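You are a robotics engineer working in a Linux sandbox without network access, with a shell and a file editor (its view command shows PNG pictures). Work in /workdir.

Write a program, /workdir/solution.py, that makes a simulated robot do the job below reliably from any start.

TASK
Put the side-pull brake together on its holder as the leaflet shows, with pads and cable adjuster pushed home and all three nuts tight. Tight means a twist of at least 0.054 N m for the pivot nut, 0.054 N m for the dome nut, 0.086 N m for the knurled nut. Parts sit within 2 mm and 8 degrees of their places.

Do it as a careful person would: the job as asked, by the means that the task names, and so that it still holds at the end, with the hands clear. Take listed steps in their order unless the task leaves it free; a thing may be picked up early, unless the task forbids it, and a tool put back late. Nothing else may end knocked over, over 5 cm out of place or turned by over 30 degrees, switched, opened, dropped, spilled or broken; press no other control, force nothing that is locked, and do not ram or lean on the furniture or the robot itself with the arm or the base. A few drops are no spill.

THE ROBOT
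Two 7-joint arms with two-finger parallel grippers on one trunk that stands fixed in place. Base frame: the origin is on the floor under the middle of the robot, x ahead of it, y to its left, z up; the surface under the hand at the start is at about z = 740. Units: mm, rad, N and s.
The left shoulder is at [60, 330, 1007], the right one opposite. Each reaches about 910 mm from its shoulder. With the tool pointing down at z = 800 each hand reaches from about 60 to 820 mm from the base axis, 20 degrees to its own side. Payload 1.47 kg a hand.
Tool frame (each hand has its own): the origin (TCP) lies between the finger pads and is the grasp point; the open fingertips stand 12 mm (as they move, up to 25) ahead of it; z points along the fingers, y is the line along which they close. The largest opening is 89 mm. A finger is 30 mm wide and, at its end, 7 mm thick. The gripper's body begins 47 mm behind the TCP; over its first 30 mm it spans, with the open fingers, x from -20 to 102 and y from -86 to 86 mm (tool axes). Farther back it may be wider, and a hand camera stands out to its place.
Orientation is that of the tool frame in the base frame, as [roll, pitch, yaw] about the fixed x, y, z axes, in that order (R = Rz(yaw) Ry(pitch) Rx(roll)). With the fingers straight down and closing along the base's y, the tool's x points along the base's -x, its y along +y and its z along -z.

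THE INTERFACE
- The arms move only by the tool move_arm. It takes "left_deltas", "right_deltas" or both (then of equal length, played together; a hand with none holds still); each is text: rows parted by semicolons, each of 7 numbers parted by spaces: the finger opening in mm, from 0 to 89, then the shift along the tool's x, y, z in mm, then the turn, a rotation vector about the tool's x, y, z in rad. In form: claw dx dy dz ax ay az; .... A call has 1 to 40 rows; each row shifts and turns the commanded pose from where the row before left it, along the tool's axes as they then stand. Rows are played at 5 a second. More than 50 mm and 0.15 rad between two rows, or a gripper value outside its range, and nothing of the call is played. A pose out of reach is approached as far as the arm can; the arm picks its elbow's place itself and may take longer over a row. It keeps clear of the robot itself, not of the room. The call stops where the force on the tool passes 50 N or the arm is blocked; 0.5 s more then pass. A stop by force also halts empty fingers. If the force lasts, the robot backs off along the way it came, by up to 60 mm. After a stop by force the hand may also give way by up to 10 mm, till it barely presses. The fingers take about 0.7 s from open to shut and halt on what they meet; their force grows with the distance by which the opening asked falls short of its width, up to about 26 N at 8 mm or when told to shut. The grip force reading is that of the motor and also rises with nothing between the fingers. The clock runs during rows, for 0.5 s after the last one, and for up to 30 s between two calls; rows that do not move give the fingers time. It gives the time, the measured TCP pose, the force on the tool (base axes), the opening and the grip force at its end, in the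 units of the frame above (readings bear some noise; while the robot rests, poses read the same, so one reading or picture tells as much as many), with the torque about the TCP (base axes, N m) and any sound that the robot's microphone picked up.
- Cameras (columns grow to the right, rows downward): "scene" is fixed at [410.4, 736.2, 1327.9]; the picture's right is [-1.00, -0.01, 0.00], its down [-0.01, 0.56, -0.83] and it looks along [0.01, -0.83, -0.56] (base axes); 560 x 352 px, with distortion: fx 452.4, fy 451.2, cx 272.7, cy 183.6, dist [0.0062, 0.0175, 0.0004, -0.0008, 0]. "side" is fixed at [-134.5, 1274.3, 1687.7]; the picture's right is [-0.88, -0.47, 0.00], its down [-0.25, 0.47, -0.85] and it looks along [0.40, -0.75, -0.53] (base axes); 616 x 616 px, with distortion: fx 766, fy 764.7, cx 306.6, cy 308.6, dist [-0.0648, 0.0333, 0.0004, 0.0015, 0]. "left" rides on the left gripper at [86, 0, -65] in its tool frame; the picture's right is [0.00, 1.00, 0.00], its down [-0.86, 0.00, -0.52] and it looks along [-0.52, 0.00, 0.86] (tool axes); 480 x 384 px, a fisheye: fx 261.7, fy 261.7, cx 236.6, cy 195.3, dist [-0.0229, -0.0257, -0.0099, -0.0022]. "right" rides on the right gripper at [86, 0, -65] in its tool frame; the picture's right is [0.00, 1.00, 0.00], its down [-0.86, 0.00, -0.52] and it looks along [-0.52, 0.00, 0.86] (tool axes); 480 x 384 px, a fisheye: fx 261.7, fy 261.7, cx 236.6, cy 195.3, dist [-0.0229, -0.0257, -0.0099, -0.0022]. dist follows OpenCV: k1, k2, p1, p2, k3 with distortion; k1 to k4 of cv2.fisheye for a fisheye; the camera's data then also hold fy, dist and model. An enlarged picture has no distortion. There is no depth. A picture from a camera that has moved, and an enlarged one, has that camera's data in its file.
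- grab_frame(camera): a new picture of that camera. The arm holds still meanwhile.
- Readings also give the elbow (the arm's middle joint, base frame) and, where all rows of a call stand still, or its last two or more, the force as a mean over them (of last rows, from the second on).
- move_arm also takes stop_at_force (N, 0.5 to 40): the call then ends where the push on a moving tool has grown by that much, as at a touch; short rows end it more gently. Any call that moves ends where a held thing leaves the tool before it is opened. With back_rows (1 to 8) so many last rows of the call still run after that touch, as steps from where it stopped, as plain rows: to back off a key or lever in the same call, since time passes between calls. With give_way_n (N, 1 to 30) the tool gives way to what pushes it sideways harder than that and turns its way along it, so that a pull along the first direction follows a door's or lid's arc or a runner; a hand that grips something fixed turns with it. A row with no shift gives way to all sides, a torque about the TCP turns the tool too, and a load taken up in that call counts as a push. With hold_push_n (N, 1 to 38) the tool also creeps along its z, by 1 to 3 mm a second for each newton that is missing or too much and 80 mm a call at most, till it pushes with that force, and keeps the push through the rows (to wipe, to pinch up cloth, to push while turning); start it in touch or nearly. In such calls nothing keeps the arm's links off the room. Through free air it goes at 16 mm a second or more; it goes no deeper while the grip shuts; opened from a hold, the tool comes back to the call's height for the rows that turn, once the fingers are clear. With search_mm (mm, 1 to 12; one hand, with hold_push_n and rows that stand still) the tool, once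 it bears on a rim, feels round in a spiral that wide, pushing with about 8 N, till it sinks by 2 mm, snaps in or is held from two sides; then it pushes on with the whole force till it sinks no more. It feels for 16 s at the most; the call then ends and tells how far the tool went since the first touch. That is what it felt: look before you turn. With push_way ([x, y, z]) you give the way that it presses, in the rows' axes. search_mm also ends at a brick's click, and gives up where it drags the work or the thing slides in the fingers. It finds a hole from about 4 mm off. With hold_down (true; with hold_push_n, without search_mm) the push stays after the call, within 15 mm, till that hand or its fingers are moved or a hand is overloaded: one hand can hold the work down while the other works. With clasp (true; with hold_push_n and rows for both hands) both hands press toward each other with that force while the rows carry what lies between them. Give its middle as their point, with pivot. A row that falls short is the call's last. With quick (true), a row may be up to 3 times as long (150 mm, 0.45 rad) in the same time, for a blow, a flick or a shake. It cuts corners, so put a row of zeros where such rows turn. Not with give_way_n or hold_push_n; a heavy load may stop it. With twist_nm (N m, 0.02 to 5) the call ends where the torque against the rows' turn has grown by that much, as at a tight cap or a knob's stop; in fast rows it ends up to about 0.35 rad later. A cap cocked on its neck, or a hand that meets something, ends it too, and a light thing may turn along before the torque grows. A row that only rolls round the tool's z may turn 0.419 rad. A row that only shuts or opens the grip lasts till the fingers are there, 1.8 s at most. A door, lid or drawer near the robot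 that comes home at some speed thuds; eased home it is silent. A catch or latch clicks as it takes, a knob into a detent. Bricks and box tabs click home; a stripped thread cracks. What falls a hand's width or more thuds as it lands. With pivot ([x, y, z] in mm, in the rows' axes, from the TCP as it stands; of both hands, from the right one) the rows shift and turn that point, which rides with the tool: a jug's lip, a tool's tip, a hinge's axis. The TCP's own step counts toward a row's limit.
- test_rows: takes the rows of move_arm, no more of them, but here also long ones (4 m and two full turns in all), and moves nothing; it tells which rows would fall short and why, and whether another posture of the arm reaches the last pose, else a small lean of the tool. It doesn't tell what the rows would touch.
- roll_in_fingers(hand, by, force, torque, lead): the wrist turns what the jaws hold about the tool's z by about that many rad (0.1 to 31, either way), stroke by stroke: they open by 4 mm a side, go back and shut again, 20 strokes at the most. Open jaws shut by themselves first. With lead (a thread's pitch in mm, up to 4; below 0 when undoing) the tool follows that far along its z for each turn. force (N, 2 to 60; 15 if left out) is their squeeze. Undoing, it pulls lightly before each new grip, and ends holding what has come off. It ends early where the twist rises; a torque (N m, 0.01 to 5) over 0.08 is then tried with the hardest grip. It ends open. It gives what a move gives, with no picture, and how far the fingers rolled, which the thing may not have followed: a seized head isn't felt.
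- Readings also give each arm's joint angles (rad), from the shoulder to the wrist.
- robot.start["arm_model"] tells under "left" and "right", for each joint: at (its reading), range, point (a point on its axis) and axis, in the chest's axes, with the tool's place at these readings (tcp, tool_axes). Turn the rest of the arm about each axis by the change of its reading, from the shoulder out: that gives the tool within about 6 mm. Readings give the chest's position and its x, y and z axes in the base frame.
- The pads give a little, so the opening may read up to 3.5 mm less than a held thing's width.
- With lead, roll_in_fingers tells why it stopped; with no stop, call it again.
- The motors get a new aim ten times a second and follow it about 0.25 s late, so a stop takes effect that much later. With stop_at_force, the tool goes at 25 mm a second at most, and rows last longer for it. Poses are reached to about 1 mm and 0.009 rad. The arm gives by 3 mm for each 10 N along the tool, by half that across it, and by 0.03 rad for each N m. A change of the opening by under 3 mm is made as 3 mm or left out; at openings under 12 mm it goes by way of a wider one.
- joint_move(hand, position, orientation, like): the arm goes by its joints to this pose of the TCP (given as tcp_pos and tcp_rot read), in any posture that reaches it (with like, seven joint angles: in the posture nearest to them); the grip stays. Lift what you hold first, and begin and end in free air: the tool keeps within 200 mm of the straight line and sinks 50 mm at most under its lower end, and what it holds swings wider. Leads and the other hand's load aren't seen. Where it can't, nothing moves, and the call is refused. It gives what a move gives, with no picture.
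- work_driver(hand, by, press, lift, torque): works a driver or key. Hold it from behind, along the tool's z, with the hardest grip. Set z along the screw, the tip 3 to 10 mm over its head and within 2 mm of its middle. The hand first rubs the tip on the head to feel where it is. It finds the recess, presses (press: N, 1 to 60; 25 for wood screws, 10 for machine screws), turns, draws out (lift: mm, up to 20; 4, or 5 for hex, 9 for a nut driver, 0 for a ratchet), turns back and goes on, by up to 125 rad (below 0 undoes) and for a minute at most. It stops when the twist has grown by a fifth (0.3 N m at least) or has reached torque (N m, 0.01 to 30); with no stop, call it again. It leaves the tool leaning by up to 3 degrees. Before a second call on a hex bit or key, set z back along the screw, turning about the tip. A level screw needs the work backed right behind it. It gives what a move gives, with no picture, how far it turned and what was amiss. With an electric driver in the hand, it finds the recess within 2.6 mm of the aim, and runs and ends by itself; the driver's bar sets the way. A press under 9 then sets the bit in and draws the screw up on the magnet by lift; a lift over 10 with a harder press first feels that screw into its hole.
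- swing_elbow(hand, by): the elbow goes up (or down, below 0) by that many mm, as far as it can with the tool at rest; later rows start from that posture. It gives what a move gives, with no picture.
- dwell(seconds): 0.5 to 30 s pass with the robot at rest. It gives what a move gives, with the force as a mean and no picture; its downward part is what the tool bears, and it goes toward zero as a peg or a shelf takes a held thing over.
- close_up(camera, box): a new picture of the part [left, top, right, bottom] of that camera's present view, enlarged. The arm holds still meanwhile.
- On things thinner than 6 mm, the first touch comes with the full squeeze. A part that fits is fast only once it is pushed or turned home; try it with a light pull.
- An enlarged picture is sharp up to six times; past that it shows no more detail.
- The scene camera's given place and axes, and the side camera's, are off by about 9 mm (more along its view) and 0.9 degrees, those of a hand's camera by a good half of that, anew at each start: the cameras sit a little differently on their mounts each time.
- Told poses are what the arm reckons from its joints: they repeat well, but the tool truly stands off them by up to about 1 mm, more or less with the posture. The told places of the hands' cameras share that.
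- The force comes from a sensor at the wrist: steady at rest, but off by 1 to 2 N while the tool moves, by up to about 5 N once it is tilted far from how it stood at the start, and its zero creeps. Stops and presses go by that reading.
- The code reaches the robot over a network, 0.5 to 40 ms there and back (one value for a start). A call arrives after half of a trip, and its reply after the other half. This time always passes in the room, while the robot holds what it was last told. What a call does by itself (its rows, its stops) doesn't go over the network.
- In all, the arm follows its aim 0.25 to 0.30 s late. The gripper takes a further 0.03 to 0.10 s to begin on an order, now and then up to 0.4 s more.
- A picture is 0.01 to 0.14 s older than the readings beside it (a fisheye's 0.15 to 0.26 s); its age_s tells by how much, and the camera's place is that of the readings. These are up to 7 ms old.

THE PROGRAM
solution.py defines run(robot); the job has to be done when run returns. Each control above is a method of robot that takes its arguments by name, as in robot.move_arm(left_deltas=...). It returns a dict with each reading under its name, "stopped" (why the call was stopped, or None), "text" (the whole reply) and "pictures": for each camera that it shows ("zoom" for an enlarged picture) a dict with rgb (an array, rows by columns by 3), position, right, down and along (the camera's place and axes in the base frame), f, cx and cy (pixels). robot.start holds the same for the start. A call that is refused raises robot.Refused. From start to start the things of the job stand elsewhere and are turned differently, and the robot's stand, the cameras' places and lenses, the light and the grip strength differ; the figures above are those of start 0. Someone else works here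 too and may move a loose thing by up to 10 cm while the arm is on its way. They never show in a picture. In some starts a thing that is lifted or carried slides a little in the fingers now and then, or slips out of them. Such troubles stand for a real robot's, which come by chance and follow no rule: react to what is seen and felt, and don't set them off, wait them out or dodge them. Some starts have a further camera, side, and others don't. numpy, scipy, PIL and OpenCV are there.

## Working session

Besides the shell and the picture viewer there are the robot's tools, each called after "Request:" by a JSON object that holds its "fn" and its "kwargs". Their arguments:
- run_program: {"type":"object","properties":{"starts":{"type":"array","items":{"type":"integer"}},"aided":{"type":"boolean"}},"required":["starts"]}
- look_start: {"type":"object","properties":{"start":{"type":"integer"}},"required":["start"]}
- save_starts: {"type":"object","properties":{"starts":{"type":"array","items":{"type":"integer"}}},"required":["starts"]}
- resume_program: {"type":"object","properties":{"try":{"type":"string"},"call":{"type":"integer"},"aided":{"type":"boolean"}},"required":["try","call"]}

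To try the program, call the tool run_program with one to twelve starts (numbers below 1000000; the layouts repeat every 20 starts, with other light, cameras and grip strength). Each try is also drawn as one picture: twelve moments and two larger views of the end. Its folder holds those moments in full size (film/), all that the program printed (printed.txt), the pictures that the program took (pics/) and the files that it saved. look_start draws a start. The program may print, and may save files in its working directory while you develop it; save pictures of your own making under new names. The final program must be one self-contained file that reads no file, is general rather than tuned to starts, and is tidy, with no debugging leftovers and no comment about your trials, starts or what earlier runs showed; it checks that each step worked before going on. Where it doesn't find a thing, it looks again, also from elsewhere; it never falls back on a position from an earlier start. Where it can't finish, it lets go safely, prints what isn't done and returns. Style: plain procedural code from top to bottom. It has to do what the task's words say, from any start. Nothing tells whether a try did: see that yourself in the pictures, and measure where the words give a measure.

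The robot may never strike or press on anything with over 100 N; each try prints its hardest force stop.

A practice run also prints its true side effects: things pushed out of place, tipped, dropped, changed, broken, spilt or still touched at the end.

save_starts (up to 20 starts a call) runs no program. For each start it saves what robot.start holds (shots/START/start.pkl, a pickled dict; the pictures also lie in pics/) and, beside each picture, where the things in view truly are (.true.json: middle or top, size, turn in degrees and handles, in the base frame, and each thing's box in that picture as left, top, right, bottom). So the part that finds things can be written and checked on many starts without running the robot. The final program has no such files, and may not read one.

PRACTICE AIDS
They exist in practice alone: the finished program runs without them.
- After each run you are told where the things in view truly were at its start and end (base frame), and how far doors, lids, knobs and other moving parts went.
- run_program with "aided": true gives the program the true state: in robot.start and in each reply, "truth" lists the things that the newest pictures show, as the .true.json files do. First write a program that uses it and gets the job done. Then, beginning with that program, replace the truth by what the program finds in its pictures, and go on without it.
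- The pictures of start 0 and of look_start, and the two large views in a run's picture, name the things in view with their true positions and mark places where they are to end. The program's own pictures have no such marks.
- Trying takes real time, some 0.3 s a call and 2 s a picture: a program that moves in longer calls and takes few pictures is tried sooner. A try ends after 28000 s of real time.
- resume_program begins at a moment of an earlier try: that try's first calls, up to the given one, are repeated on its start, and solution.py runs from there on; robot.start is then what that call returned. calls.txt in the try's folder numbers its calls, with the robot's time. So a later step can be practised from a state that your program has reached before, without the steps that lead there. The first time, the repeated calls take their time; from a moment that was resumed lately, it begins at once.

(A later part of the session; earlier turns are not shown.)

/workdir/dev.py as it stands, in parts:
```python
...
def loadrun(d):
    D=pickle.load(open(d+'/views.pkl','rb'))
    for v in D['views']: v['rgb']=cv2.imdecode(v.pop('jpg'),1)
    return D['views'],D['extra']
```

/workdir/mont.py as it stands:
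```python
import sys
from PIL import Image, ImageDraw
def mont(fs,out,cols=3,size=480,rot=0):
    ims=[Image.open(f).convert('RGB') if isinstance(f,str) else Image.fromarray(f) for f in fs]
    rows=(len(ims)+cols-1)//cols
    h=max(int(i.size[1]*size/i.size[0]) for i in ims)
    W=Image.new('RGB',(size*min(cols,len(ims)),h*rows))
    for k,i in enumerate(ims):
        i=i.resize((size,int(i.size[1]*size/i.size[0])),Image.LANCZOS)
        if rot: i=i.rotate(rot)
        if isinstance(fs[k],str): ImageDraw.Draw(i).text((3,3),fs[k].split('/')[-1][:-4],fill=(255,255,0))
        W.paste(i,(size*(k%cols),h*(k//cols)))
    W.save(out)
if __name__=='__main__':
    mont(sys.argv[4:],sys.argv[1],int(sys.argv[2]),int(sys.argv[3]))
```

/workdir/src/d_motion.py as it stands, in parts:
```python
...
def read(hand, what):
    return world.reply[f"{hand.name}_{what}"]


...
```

View /workdir/pics/a.png

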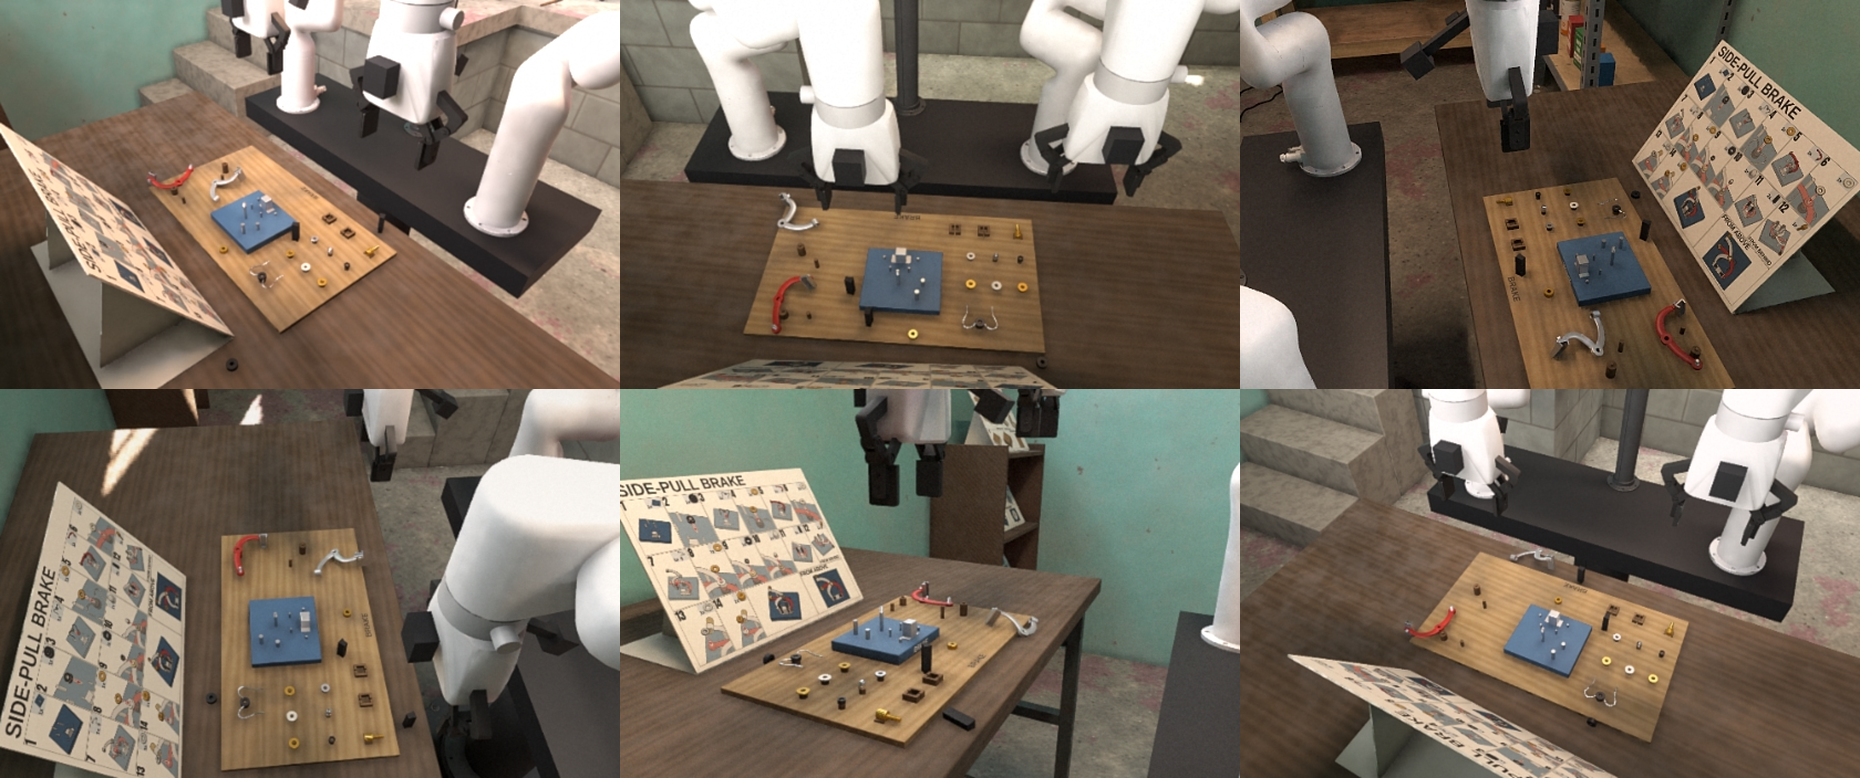

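```bash
cd /workdir; cat > t12.py <<'EOF'
exec(open('dev.py').read())
for r in ('009_start5','009_start7','010_start0','010_start11','010_start3','012_start2','013_start2'):
    V,T=loadrun('runs/'+r)
    print(r,[(i,v['tag'] if not isinstance(v['tag'],tuple) else 'T',int(v['cam'][2,3]-749)) for i,v in enumerate(V) if v['cam'][2,3]>749+290])
    if T: print([t for t in (T if isinstance(T,list) else []) if 'leaflet' in str(t)][:1])
V,T=loadrun('runs/013_start2')
mont([v['rgb'] for v in V if v['cam'][2,3]>749+290][:12],'pics/a.png',6,300)
EOF
python3 t12.py
```

```text
009_start5 [(0, 'cal', 336), (1, 'cal', 336), (9, 'survey', 308), (10, 'survey', 308), (17, 'cal', 335), (18, 'cal', 335), (26, 'survey', 304), (27, 'survey', 305)]
[]
009_start7 [(0, 'cal', 336), (1, 'cal', 336), (9, 'survey', 304), (10, 'survey', 305), (15, 'cal', 335), (16, 'cal', 335), (17, 'cal', 335), (18, 'cal', 335), (19, 'cal', 336), (27, 'survey', 311), (28, 'survey', 313)]
[]
010_start0 [(0, 'cal', 336), (1, 'cal', 336), (9, 'survey', 330), (10, 'survey', 330), (11, 'survey', 329), (12, 'survey', 329), (21, 'cal', 337), (22, 'cal', 337), (30, 'survey', 329), (31, 'survey', 330), (32, 'survey', 329), (33, 'survey', 330)]
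[]
010_start11 [(0, 'cal', 336), (1, 'cal', 336), (9, 'survey', 328), (10, 'survey', 329), (11, 'survey', 329), (12, 'survey', 329), (21, 'cal', 335), (22, 'cal', 335), (30, 'survey', 330), (31, 'survey', 330), (32, 'survey', 331), (33, 'survey', 331)]
[]
010_start3 [(0, 'cal', 336), (1, 'cal', 336), (9, 'survey', 331), (10, 'survey', 331), (11, 'survey', 332), (12, 'survey', 332), (23, 'cal', 335), (24, 'cal', 335), (32, 'survey', 327), (33, 'survey', 327), (34, 'survey', 327), (35, 'survey', 328)]
[]
012_start2 [(0, '', 336), (1, '', 336), (9, '', 329), (10, '', 329), (11, '', 328), (12, '', 329), (23, '', 336), (24, '', 336), (27, '', 290), (28, '', 290), (32, '', 344), (33, '', 345), (34, '', 344), (35, '', 344)]
013_start2 [(0, '', 337), (1, '', 337), (9, '', 329), (10, '', 329), (11, '', 328), (12, '', 329), (29, '', 336), (30, '', 336), (33, '', 290), (34, '', 290), (38, '', 330), (39, '', 331), (40, '', 330), (41, '', 329)]
```

View /workdir/pics/a.png

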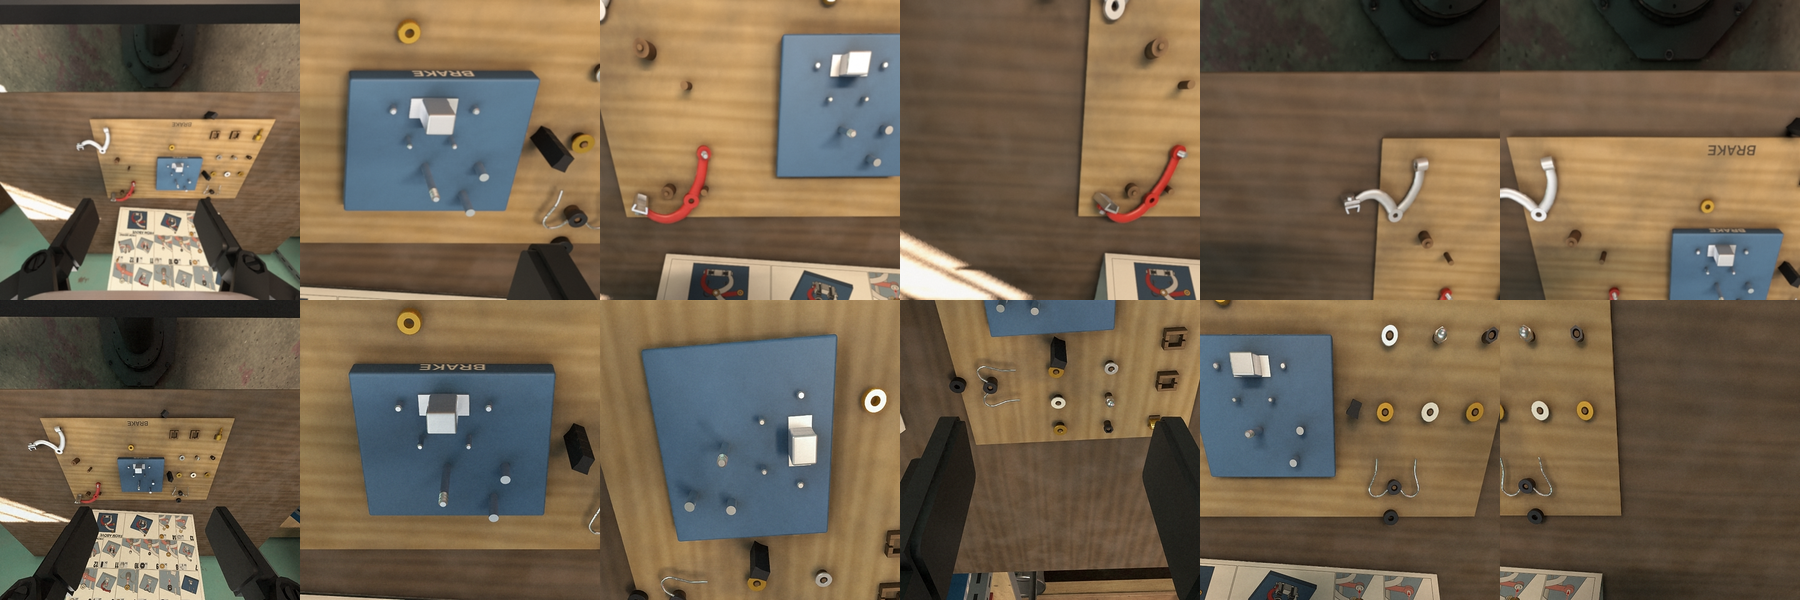

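```bash
cd /workdir && ls && wc -l src/*.py devhooks.py exp.py && cat build.sh
```

```text
D3.pkl
build.sh
collect.py
dev.py
devhooks.py
exp.py
lib0.py
m_holder.py
m_holder2.py
m_holder3.py
m_red.py
m_silver.py
m_small.py
m_small2.py
m_stand.py
mont.py
pics
runs
shots
solution.py
src
src_bak_0130
start0
t1.py
t10.py
t11.py
t12.py
t2.py
t3.py
t4.py
t5.py
t6.py
t7.py
t8.py
t9.py
tr.py
tri.py
  144 src/a_geom.py
  138 src/b_fit.py
  184 src/c_models.py
  158 src/d_motion.py
  155 src/e_look.py
  304 src/f_find.py
  223 src/g_plan.py
  332 src/h_work.py
  177 src/i_job.py
   42 devhooks.py
   24 exp.py
 1881 total
#!/bin/sh
cd /workdir; cat src/[a-y]_*.py devhooks.py ${1:-exp.py} > solution.py; python3 -c "import ast;ast.parse(open('solution.py').read())"
```

```bash
cd /workdir && cat src/a_geom.py src/b_fit.py src/c_models.py
```

```text
from types import SimpleNamespace

import numpy as np
import cv2
from scipy.interpolate import CubicSpline
from scipy.spatial.transform import Rotation

X, Y, Z = np.eye(3)


# ---------------------------------------------------------------- frames

def unit(v):
    v = np.asarray(v, float)
    return v / np.maximum(np.linalg.norm(v, axis=-1, keepdims=True), 1e-12)


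def frame(p=(0, 0, 0), R=None):
    T = np.eye(4)
    T[:3, 3] = p
    if R is not None:
        T[:3, :3] = R
    return T


def shift(x=0.0, y=0.0, z=0.0):
    return frame((x, y, z))


def turn(axis, angle=1.0):
    return frame(R=cv2.Rodrigues(np.asarray(axis, float) * angle)[0])


def nudge(v):
    """The frame of a shift v[:3] and a rotation vector v[3:]."""
    return frame(v[:3], cv2.Rodrigues(np.array(v[3:6], float))[0])


def inv(T):
    return frame(-T[:3, :3].T @ T[:3, 3], T[:3, :3].T)


def apply(T, points):
    return np.asarray(points, float) @ T[:3, :3].T + T[:3, 3]


def rotvec(T):
    return Rotation.from_matrix(T[:3, :3]).as_rotvec()


def wrap(angle):
    return (angle + np.pi) % (2 * np.pi) - np.pi


def heading(v):
    return np.arctan2(v[1], v[0])


def tilt(T):
    return np.arccos(np.clip(T[2, 2], -1, 1))


def swing(a, b):
    """The shortest rotation that takes direction a to direction b."""
    a, b = unit(a), unit(b)
    axis = np.cross(a, b)
    if np.linalg.norm(axis) < 1e-9:
        axis = np.cross(a, X if abs(a[0]) < 0.9 else Y)
    return turn(unit(axis), np.arccos(np.clip(a @ b, -1, 1)))


# ---------------------------------------------------------------- shapes
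# A shape is a list of lofts; a loft is an array of rings (rings x corners x 3) with convex bands between them.

def lathe(profile, T=np.eye(4), n=24, phase=0.0):
    """A body of revolution about the z axis of T from (radius, height) pairs; n = 6 gives a hexagon."""
    a = phase + np.arange(n) * 2 * np.pi / n
    grow = 1.0 if n < 12 else 2 / (1 + np.cos(np.pi / n))
    return apply(T, [np.c_[grow * r * np.cos(a), grow * r * np.sin(a), np.full(n, z)] for r, z in profile])


def post(x, y, r, z0, z1, n=24):
    return lathe([(r, z0), (r, z1)], shift(x, y), n)


def prism(outline, z0, z1, T=np.eye(4)):
    return apply(T, [np.c_[outline, np.full(len(outline), z)] for z in (z0, z1)])


def box(x0, x1, y0, y1, z0, z1):
    return prism([(x0, y0), (x1, y0), (x1, y1), (x0, y1)], z0, z1)


def tube(knots, bands=10, n=12):
    """A bent bar of oval section through knots (x, y, z, half width, half height)."""
    spline = CubicSpline(np.linspace(0, 1, len(knots)), np.array(knots, float))
    s = np.linspace(0, 1, bands + 1)
    k, along = spline(s), unit(spline(s, 1)[:, :3])
    side = unit(np.cross(Z, along))
    up = np.cross(along, side)
    a = np.arange(n)[None, :, None] * 2 * np.pi / n
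    return k[:, None, :3] + (side * k[:, 3:4])[:, None] * np.cos(a) + (up * k[:, 4:5])[:, None] * np.sin(a)


def placed(T, shape):
    return [apply(T, loft) for loft in shape]


def mesh(shape, holes=()):
    """Edges (ends and the normals of both faces) and convex blocks of a shape; holes are rims (frame, radius)."""
    edges, blocks = [], []
    for rings in shape:
        nxt = np.roll(rings, -1, 1)
        middle = rings.mean(1, keepdims=True)
        flat = unit(np.cross(rings - middle, nxt - middle).sum(1, keepdims=True))
        way = np.sign(((middle[-1] - middle[0]) * flat.mean(0)).sum())
        flat = way * flat
        side = way * unit(np.cross(nxt[1:] - rings[:-1], rings[1:] - nxt[:-1]))
        ones = np.ones((1, rings.shape[1], 1))
        below, above = np.concatenate([-flat[:1] * ones, side]), np.concatenate([side, flat[-1:] * ones])
        edges.append(np.stack([rings[:-1], rings[1:], np.roll(side, 1, 1), side], 2).reshape(-1, 4, 3))
        edges.append(np.stack([rings, nxt, below, above], 2).reshape(-1, 4, 3))
        for k in range(len(side)):
            normals = np.concatenate([side[k], -flat[k], flat[k + 1]])
            reach = (normals @ rings[k:k + 2].reshape(-1, 3).T).max(1)
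            blocks.append(np.c_[normals, reach][np.arange(26) % len(normals)])
    for T, radius in holes:
        rim = lathe([(radius, 0)], T)[0]
        up = np.tile(T[:3, 2], (len(rim), 1))
        edges.append(np.stack([rim, np.roll(rim, -1, 0), up, np.zeros_like(up)], 1))
    return {"shape": shape, "edges": np.concatenate(edges), "blocks": np.array(blocks, np.float32)}


def hidden(points, eye, blocks, slack=0.15):
    """Which points are behind one of the convex blocks, as seen from eye."""
    if len(points) == 0:
        return np.zeros(0, bool)
    normals = blocks[..., :3]
    room = (blocks[..., 3] - slack - normals @ eye.astype(np.float32))[..., None]
    rate = normals @ (points - eye).T.astype(np.float32)
    t = room / np.where(np.abs(rate) < 1e-6, np.float32(1e-6), rate)
    enter = np.where(rate < 0, t, 0).max(1)
    leave = np.where(rate >= 0, t, 1).min(1)
    return (enter < np.minimum(leave, 1)).any(0)


# ---------------------------------------------------------------- fitting shapes to pictures
# A view is a dict: rgb, f, cx, cy and cam, the camera's frame (x right, y down, z along) in the base frame.

def project(view, points):
    """Pixels of points that are given in the camera's frame."""
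    return points[..., :2] / np.maximum(points[..., 2:], 1.0) * view["f"] + (view["cx"], view["cy"])


def pixels(view, points):
    return project(view, apply(inv(view["cam"]), points))


def on_level(view, uv, z):
    """Where the rays through pixels uv meet the level plane at height z."""
    uv = np.asarray(uv, float)
    rays = np.concatenate([(uv - (view["cx"], view["cy"])) / view["f"], np.ones(uv.shape[:-1] + (1,))], -1)
    rays = rays @ view["cam"][:3, :3].T
    eye = view["cam"][:3, 3]
    return eye + rays * ((z - eye[2]) / np.minimum(rays[..., 2:], -1e-3))


def tones(view):
    """The picture in lightness and two colour channels, with the dark range stretched."""
    if "tones" not in view:
        c = cv2.GaussianBlur(np.log(view["rgb"].astype(np.float32) + 25), (0, 0), 0.9)
        mix = np.array([[0.33, 0.34, 0.33], [1.0, -1.0, 0.0], [0.4, 0.4, -0.8]], np.float32)
        view["tones"] = c @ mix.T
    return view["tones"]


def outline(view, model, T, covers=(), spacing=5.0):
    """Points on the visible edges of a model whose frame in the camera's frame is T.

    Returns their places on the model, their pixels, the edges' normals in the picture (outward on the
    silhouette), which of them are on the silhouette, and (edge index, share of its length).
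    """
    edges = model["edges"]
    eye = inv(T)[:3, 3]
    sight = unit(eye - edges[:, :2].mean(1))
    f1, f2 = (edges[:, 2] * sight).sum(1), (edges[:, 3] * sight).sum(1)
    sharp = (edges[:, 2] * edges[:, 3]).sum(1) < 0.6
    rim = f1 * f2 < 0
    index = np.flatnonzero(rim | (sharp & (np.maximum(f1, f2) > 0.15)))
    ends = project(view, apply(T, edges[index, :2]))
    length = np.linalg.norm(ends[:, 1] - ends[:, 0], axis=1)
    total = np.cumsum(np.minimum(length, 2000))
    marks = np.arange(spacing / 2, total[-1], spacing)
    k = np.searchsorted(total, marks)
    share = 1 - (total[k] - marks) / np.minimum(length[k], 2000)
    e = edges[index[k]]
    points = e[:, 0] + (e[:, 1] - e[:, 0]) * share[:, None]
    seen = apply(T, points)
    uv = project(view, seen)
    h, w = view["rgb"].shape[:2]
    keep = (uv[:, 0] > 4) & (uv[:, 0] < w - 5) & (uv[:, 1] > 4) & (uv[:, 1] < h - 5) & (seen[:, 2] > 20)
    keep[keep] = ~hidden(points[keep], eye, model["blocks"])
    for cover, C in covers:
        keep[keep] = ~hidden(apply(inv(C), seen[keep]), inv(C)[:3, 3], cover["blocks"], cover.get("slack", 0.15))
    normal = unit(ends[k, 1] - ends[k, 0])[:, ::-1] * (1, -1)
    outward = project(view, apply(T, points + 0.1 * (e[:, 2] + e[:, 3]))) - uv
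    normal *= np.where((normal * outward).sum(1) < 0, -1, 1)[:, None]
    return points[keep], uv[keep], normal[keep], rim[index[k]][keep], (index[k][keep], share[keep])


def profiles(image, uv, normal, reach):
    """The image along each normal, from -reach to +reach pixels."""
    steps = np.arange(-reach, reach + 1)
    total = 0
    for aside in (-1.5, 0, 1.5):
        at = (uv + aside * normal[:, ::-1] * (1, -1))[:, None] + normal[:, None] * steps[:, None]
        total = total + cv2.remap(image, at.astype(np.float32), None, cv2.INTER_LINEAR, borderMode=cv2.BORDER_REPLICATE)
    return total / 3


def find_edges(view, uv, normal, reach):
    """For each point, how far along its normal the best edge lies, and how clear it is (0 to 1)."""
    line = profiles(tones(view), uv, normal, reach + 2)
    slope = np.linalg.norm(line[:, 2:] - line[:, :-2], axis=2) / 2
    mid = slope[:, 1:-1]
    peak = (mid >= slope[:, :-2]) & (mid > slope[:, 2:])
    steps = np.arange(-reach, reach + 1)
    clear = mid ** 2 / (mid ** 2 + 0.03 ** 2)
    k = (peak * clear * mid ** 0.3 * np.exp(-1.2 * (steps / reach) ** 2)).argmax(1)
    i = np.arange(len(k))
    a, b, c = slope[i, k], slope[i, k + 1], slope[i, k + 2]
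    fine = np.clip((a - c) / np.minimum(2 * (a - 2 * b + c), -1e-9), -0.5, 0.5)
    return steps[k] + fine, (clear * peak)[i, k]


def find_borders(share, uv, normal, reach):
    """As find_edges, for where a map of shares falls from high inside to low outside."""
    line = profiles(share, uv, normal, reach + 4)
    fall = sum(line[:, 4 - k:line.shape[1] - 4 - k] - line[:, 4 + k:line.shape[1] - 4 + k] for k in (1, 2, 3, 4)) / 4
    steps = np.arange(-reach, reach + 1)
    k = (fall * np.exp(-0.5 * (steps / reach) ** 2)).argmax(1)
    return steps[k], np.clip(1.5 * fall[np.arange(len(k)), k], 0, 1)


def fit(sights, start, spread, reaches=(12, 8, 5, 3, 3), spacing=5.0, colour=None):
    """Adjusts parameters until the models' edges lie on the pictures' edges.

    sights(q) lists (view, model, the model's frame in the camera's frame, covers). spread is how far each
    parameter may be from start. With colour, silhouettes are laid on the borders of that map of the views.
    Returns the parameters and the share of the edges that were found.
    """
    q, spread = np.array(start, float), np.array(spread, float)
    quality = 0.0
    for reach in reaches:
        found = []
        for view, model, T, covers in sights(q):
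            points, uv, normal, rim = outline(view, model, T, covers, spacing)[:4]
            if len(uv) == 0:
                offset = clear = np.zeros(0)
            elif colour:
                offset, clear = find_borders(view[colour], uv, normal, reach)
                clear = clear * rim
            else:
                offset, clear = find_edges(view, uv, normal, reach)
            found.append((points, normal, (uv * normal).sum(1) + offset, clear))
        clear = np.concatenate([f[3] for f in found])
        if len(clear) < 12:
            return q, 0.0

        def misses(p):
            return np.concatenate([(project(s[0], apply(s[2], f[0])) * f[1]).sum(1) - f[2]
                                   for s, f in zip(sights(p), found)])

        miss = misses(q)
        J = np.stack([(misses(q + 1e-4 * spread * d) - miss) * 1e4 for d in np.eye(len(q))], 1)
        step = np.zeros(len(q))
        for width in (0.6 * reach, 0.4 * reach, 0.25 * reach, 0.25 * reach):
            weight = 0.1 * clear / (1 + ((miss + J @ step) / width) ** 2) ** 2
            step = -np.linalg.solve((J.T * weight) @ J + np.eye(len(q)), (J.T * weight) @ miss + (q - start) / spread)
        q = q + step * spread
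        quality = float(np.mean(clear * np.exp(-0.5 * ((miss + J @ step) / 1.2) ** 2)))
    return q, quality


# ---------------------------------------------------------------- the things of the job
# Site frame: its origin is where the pivot bolt's axis meets the board's top, x points from the rim block to the
# bolt, z up. A part's frame has its origin under the middle of its hole and stands as the site frame does once
# the part is fitted. All in mm.

PLATE_TOP, BOLT_TOP, SHOE_TOP, STUD_TOP, BOARD_THICK = 18.0, 60.0, 18.0, 17.0, 9.0
PLATE = (-75, 47, -62, 74)
BOARD = (-180, 100, -245, 245)
STUD = (-4.3, 56.5)
SHOE_X, SHOE_BACK = -52.2, 23.8
ALONG_X = turn(Y, np.pi / 2)
BARREL = shift(36.0, 56.5, 2.8) @ ALONG_X
PEGS = {"first brass washer": (-15, 125), "nylon washer": (-15, 170), "second brass washer": (-15, 215),
        "cable washer": (-75, 125), "dome nut": (-75, 170), "pivot nut": (-75, 215), "return spring": (60, 140)}
PEG_TOP = 8.0
TIGHT = {"nut": 0.054, "dome": 0.054, "knurled": 0.086}
CRADLE = shift(-140.5, 215, 6.5)
ROUND = ("spacer", "brass", "nylon", "steel", "knurled")
NUTS = ("nut", "dome", "knurled")
WASHERS = ("brass", "nylon", "steel")
ARMS = ("red", "silver")
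PUSHED = ("pad", "adjuster")


def holder_shape():
    """The plate, the pivot bolt, the arms' rests, the rim block with its foot, the shoes' stops, the spring's pins."""
    x0, x1, y0, y1 = PLATE
    plate = np.array([box(x0 + bevel, x1 - bevel, y0 + bevel, y1 - bevel, z, z)[0]
                      for bevel, z in ((2.2, 0), (0, 2.2), (0, 16.55), (1.45, PLATE_TOP))])
    shape = [plate, lathe([(2.9, PLATE_TOP), (2.9, 58.95), (2.0, BOLT_TOP)]),
             post(-0.55, 42.15, 3.55, PLATE_TOP, 33.9), post(27.5, 34.1, 3.55, PLATE_TOP, 41.9),
             box(-59.8, -44.3, -9, 9, 19, 43.1), box(-60.15, -44.1, -17.05, 17.05, PLATE_TOP, 19)]
    for s in (-1, 1):
        shape.append(lathe([(2.2, PLATE_TOP), (2.2, 23.7), (1.8, 24.6)], shift(-52.1, s * 30.05), 16))
        shape.append(lathe([(1.8, PLATE_TOP), (1.8, 30), (1.4, 31)], shift(-26.15, s * 16.5), 16))
    return shape


def rack_shape():
    """The pegs, stands and sockets on the board."""
    shape = [post(x, y, 4.5 if "nut" in name else 6, 0, PEG_TOP, 12) for name, (x, y) in PEGS.items()]
    for x, y, top, lever in ((65, -185.5, 16, (-0.5, 42.2)), (-66, -185.5, 24, (27.5, 34.2))):
        shape += [post(x, y, 7.5, 0, top, 12), post(x, y, 2.5, top, top + 4, 12),
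                  post(x + lever[0], y + lever[1], 3.5, 0, top, 12)]
    for y in (95, 150):
        shape.append(box(-151, -129, y - 11.5, y + 11.5, 0, 8))
    return shape + [box(-140.5, -127.5, y, y + 2.5, 0, 3.5) for y in (206, 221.5)]


def shoe_shape(s, top):
    """The pad's shoe with the lug and nut behind it; s is the side of the rim that it is on."""
    shape = [box(SHOE_X - 8.1, SHOE_X + 8.1, *sorted((s * SHOE_BACK, s * 26)), top - 34, top),
             box(-60, -43.3, *sorted((s * 26, s * 30.3)), -0.6, 6.5),
             lathe([(4.1, 30.3), (4.1, 34.6)], shift(SHOE_X, 0, 3) @ turn(X, -s * np.pi / 2), 6, np.pi / 6)]
    for k in (-1, 1):
        wall = [(8.2, SHOE_BACK), (6.7, 17.55), (4.7, 17.55), (6.15, SHOE_BACK)]
        shape.append(prism([(SHOE_X + k * x, s * y) for x, y in wall], top - 34, top))
    return shape


def ring(radius, height, hole, bevel=0.0, n=24):
    profile = [(radius, 0), (radius, height)]
    if bevel:
        profile = [(radius - bevel, 0), (radius, 1.45 * bevel), (radius, height - 1.45 * bevel), (radius - bevel, height)]
    return mesh([lathe(profile, n=n)], [(shift(z=height), hole), (turn(X, np.pi), hole)])


BOW = np.array([(-1.5, 5.1, 3, 6.5, 3.0), (-7.6, 19.4, 3, 6.5, 2.95), (-20.3, 31.0, 3, 5.8, 2.7),
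                (-35.3, 32.4, 3, 5.0, 2.4), (-45.8, 28.1, 3, 4.0, 2.6)])
RED_BARS = [BOW * (1, -1, 1, 1, 1), np.array([(-0.2, 5.2, 3, 6.45, 2.85), (1.65, 21.3, 3, 6.05, 2.85),
                                              (0.35, 36.8, 3, 5.65, 2.6), (-3.4, 54, 3, 5.4, 2.6)])]
SILVER_BARS = [BOW, np.array([(3.3, 2.8, 3, 6.6, 3.0), (17.9, 16.4, 3, 6.05, 2.9), (27.1, 33.8, 3, 5.7, 2.6),
                              (30.2, 52, 2.8, 5.2, 2.65)])]
WIRE = np.array([(x, y, 3, 0.8, 0.8) for x, y in ((2.7, 6.9), (8.6, 12.6), (11, 19.4), (7.9, 26.2), (1.6, 27.9),
                                                   (-5.8, 25.1), (-14.5, 21.9), (-22.5, 21), (-30.8, 21))])
HUB, HUB_HOLES = post(0, 0, 8.95, 0.1, 5.8), [(shift(z=5.8), 3.3), (turn(X, np.pi), 3.3)]

HOLDER = mesh(holder_shape())
RACK = mesh(rack_shape())
SLAB = mesh([box(*BOARD, -BOARD_THICK, -1.5)])
RED = [HUB, post(*STUD, 7.5, 0.1, 6), tube(RED_BARS[0]), tube(RED_BARS[1], 6)]
SILVER = [HUB, lathe([(6.75, -12), (6.75, 0)], BARREL), tube(SILVER_BARS[0]), tube(SILVER_BARS[1], 6)]
MODELS = {
    "holder": HOLDER,
    "spacer": ring(8.95, 8, 3.5, 0.3),
    "spring": mesh([post(0, 0, 7.9, 0, 6), tube(WIRE, 12, 6), tube(WIRE * (1, -1, 1, 1, 1), 12, 6)],
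                   [(shift(z=6), 3.5), (turn(X, np.pi), 3.5)]),
    "brass": ring(8.25, 2, 3.4),
    "nylon": ring(8.4, 2, 3.3),
    "steel": ring(7.35, 2, 3.3),
    "red": mesh(RED + [lathe([(2.95, 6), (2.95, 15.9), (2.0, STUD_TOP)], shift(*STUD), 16)]
                + shoe_shape(-1, SHOE_TOP), HUB_HOLES),
    "silver": mesh(SILVER + shoe_shape(1, SHOE_TOP - 8),
                   HUB_HOLES + [(BARREL, 3.7), (BARREL @ shift(z=-12) @ turn(X, np.pi), 3.7)]),
    "nut": ring(5.8, 5, 3.25, n=6),
    "dome": mesh([lathe([(5.8, 0), (5.8, 5)], n=6),
                  lathe([(4.7, 5), (4.7, 6.3), (4.3, 8.1), (3.3, 9.6), (1.8, 10.65), (0.3, 11)], n=16)],
                 [(turn(X, np.pi), 3.25)]),
    "knurled": ring(7.9, 8, 3.3, 0.55),
    "pad": mesh([box(-6.5, 0.5, -4.5, 4.5, 0, 42), prism([(0.5, -4.5), (6.5, -6), (6.5, 6), (0.5, 4.5)], 0, 42)]),
    "adjuster": mesh([lathe([(6.45, 0), (6.45, 13)], ALONG_X), lathe([(2, -17.8), (2.8, -16.9), (2.8, 0)], ALONG_X, 16)]),
}
MODELS["pad"]["edges"] = mesh([prism([(-6.5, -4.5), (0.5, -4.5), (6.5, -6), (6.5, 6), (0.5, 4.5), (-6.5, 4.5)], 0, 42)])["edges"]
COLOURS = {"spacer": "black", "spring": "black", "nut": "black", "pad": "black", "red": "red", "brass": "brass",
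           "knurled": "brass", "adjuster": "brass", "nylon": "grey", "steel": "grey", "silver": "grey", "dome": "grey"}
for kind, model in MODELS.items():
    model["points"] = np.concatenate([loft.reshape(-1, 3) for loft in model["shape"]])
    model["middle"] = (model["points"].min(0) + model["points"].max(0)) / 2
    model["radius"] = np.linalg.norm(model["points"] - model["middle"], axis=1).max()
    model["painted"] = {"red": RED, "spring": model["shape"][:1]}.get(kind, model["shape"])


def resting_turns(kind, upset=False):
    """The ways in which a part may lie; with upset, the rarer ones."""
    def spin(T, span, step):
        return [turn(Z, np.radians(a)) @ T for a in np.arange(0, span, step)]

    upright, side = np.eye(4), turn(X, np.pi / 2)
    if kind in ARMS:
        rings = ((62, 12), (95, 14), (128, 12), (158, 7), (180, 1)) if upset else ((0, 1), (15, 6), (30, 12))
        return [T for lean, n in rings for a in np.arange(n) * 2 * np.pi / n
                for T in spin(turn((np.cos(a), np.sin(a), 0), np.radians(lean)), 360, 15)]
    if kind == "pad":
        return (spin(upright, 360, 10) + spin(side @ turn(Z, -0.115), 360, 10)
                + spin(turn(Y, np.pi / 2), 180, 10) + spin(turn(Y, -np.pi / 2), 180, 10))
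    if kind == "spring":
        return spin(upright, 360, 15)
    if kind == "adjuster":
        return [ALONG_X] + spin(upright, 360, 10)
    lying = spin(side, 360 if kind == "dome" else 180, 15) + spin(turn(X, 0.8), 360, 30)
    return lying + (spin(upright, 60, 15) if kind in ("nut", "dome") else [upright])


def floor_at(points):
    """The height of the table, the board or the holder's plate under points."""
    level = np.full(points.shape[:-1], -BOARD_THICK)
    for T, (x0, x1, y0, y1), top in ((np.eye(4), BOARD, 0), (world.holder.pose, PLATE, PLATE_TOP)):
        x, y = np.moveaxis((points[..., :2] - T[:2, 3]) @ T[:2, :2], -1, 0)
        level = np.where((x >= x0) & (x <= x1) & (y >= y0) & (y <= y1), top, level)
    return level


# ---------------------------------------------------------------- the hand

DOWN = frame(R=np.diag([-1.0, 1.0, -1.0]))
LENS = frame((86.5, 0, -65), np.c_[Y, unit((-0.8557, 0, -0.5175)), unit((-0.5175, 0, 0.8557))])


def tip(opening):
    """How far the fingertips stand ahead of the TCP."""
    return -30.4 + np.sqrt(55.0 ** 2 - (opening / 2 - 8.7) ** 2)


def finger_model(opening):
    """Both fingers with their pads, in the tool's frame."""
    shape = []
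    for half, end, near, far in ((15.5, tip(opening), 2.2, 7.25), (14.65, tip(opening) - 1.05, 0.15, 2.2)):
        corner = [(half - 2.2 + 2.2 * np.cos(a), end - 2.2 + 2.2 * np.sin(a)) for a in (0, np.pi / 4, np.pi / 2)]
        plate = [(half, end - 38)] + corner + [(-x, z) for x, z in corner[::-1]] + [(-half, end - 38)]
        shape += [prism(plate, s * (opening / 2 + near), s * (opening / 2 + far), turn(X, np.pi / 2)) for s in (-1, 1)]
    return mesh(shape)


def knuckle_model(opening):
    """Blocks that hold the linkage behind the fingertips and the gripper's body."""
    shape = [box(-40, 24, -60, 60, -90, -45)]
    for s in (-1, 1):
        shape.append(box(-13, 13, *sorted((s * (opening / 2 + 7), s * (opening / 2 + 16))), -40, tip(opening) - 11))
        shape.append(box(-17, 17, *sorted((s * (opening / 2 - 1), s * (opening / 2 + 42))), -60, tip(opening) - 27))
    return mesh(shape)


def hand_boxes(opening):
    """The room that the hand takes: middles and half sizes of boxes in the tool's frame."""
    w, t = opening / 2, tip(opening)
    spans = [(-20, 22, -58, 58, -75, -46), (-42, 42, -62, 62, -260, -75), (40, 106, -19, 19, -125, -48)]
    for s in (-1, 1):
        for x, near, far, z0, z1 in ((15.3, 0, 7.3, t - 13, t), (15.3, 0, 13, t - 30, t - 13),
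                                     (15.3, 0, 22, t - 45, t - 30), (17, 0, 42, -62, t - 45)):
            spans.append((-x, x, *sorted((s * (w + near), s * (w + far))), z0, z1))
    spans = np.array(spans, float).reshape(-1, 3, 2)
    return spans.mean(2), np.diff(spans, axis=2)[..., 0] / 2
```

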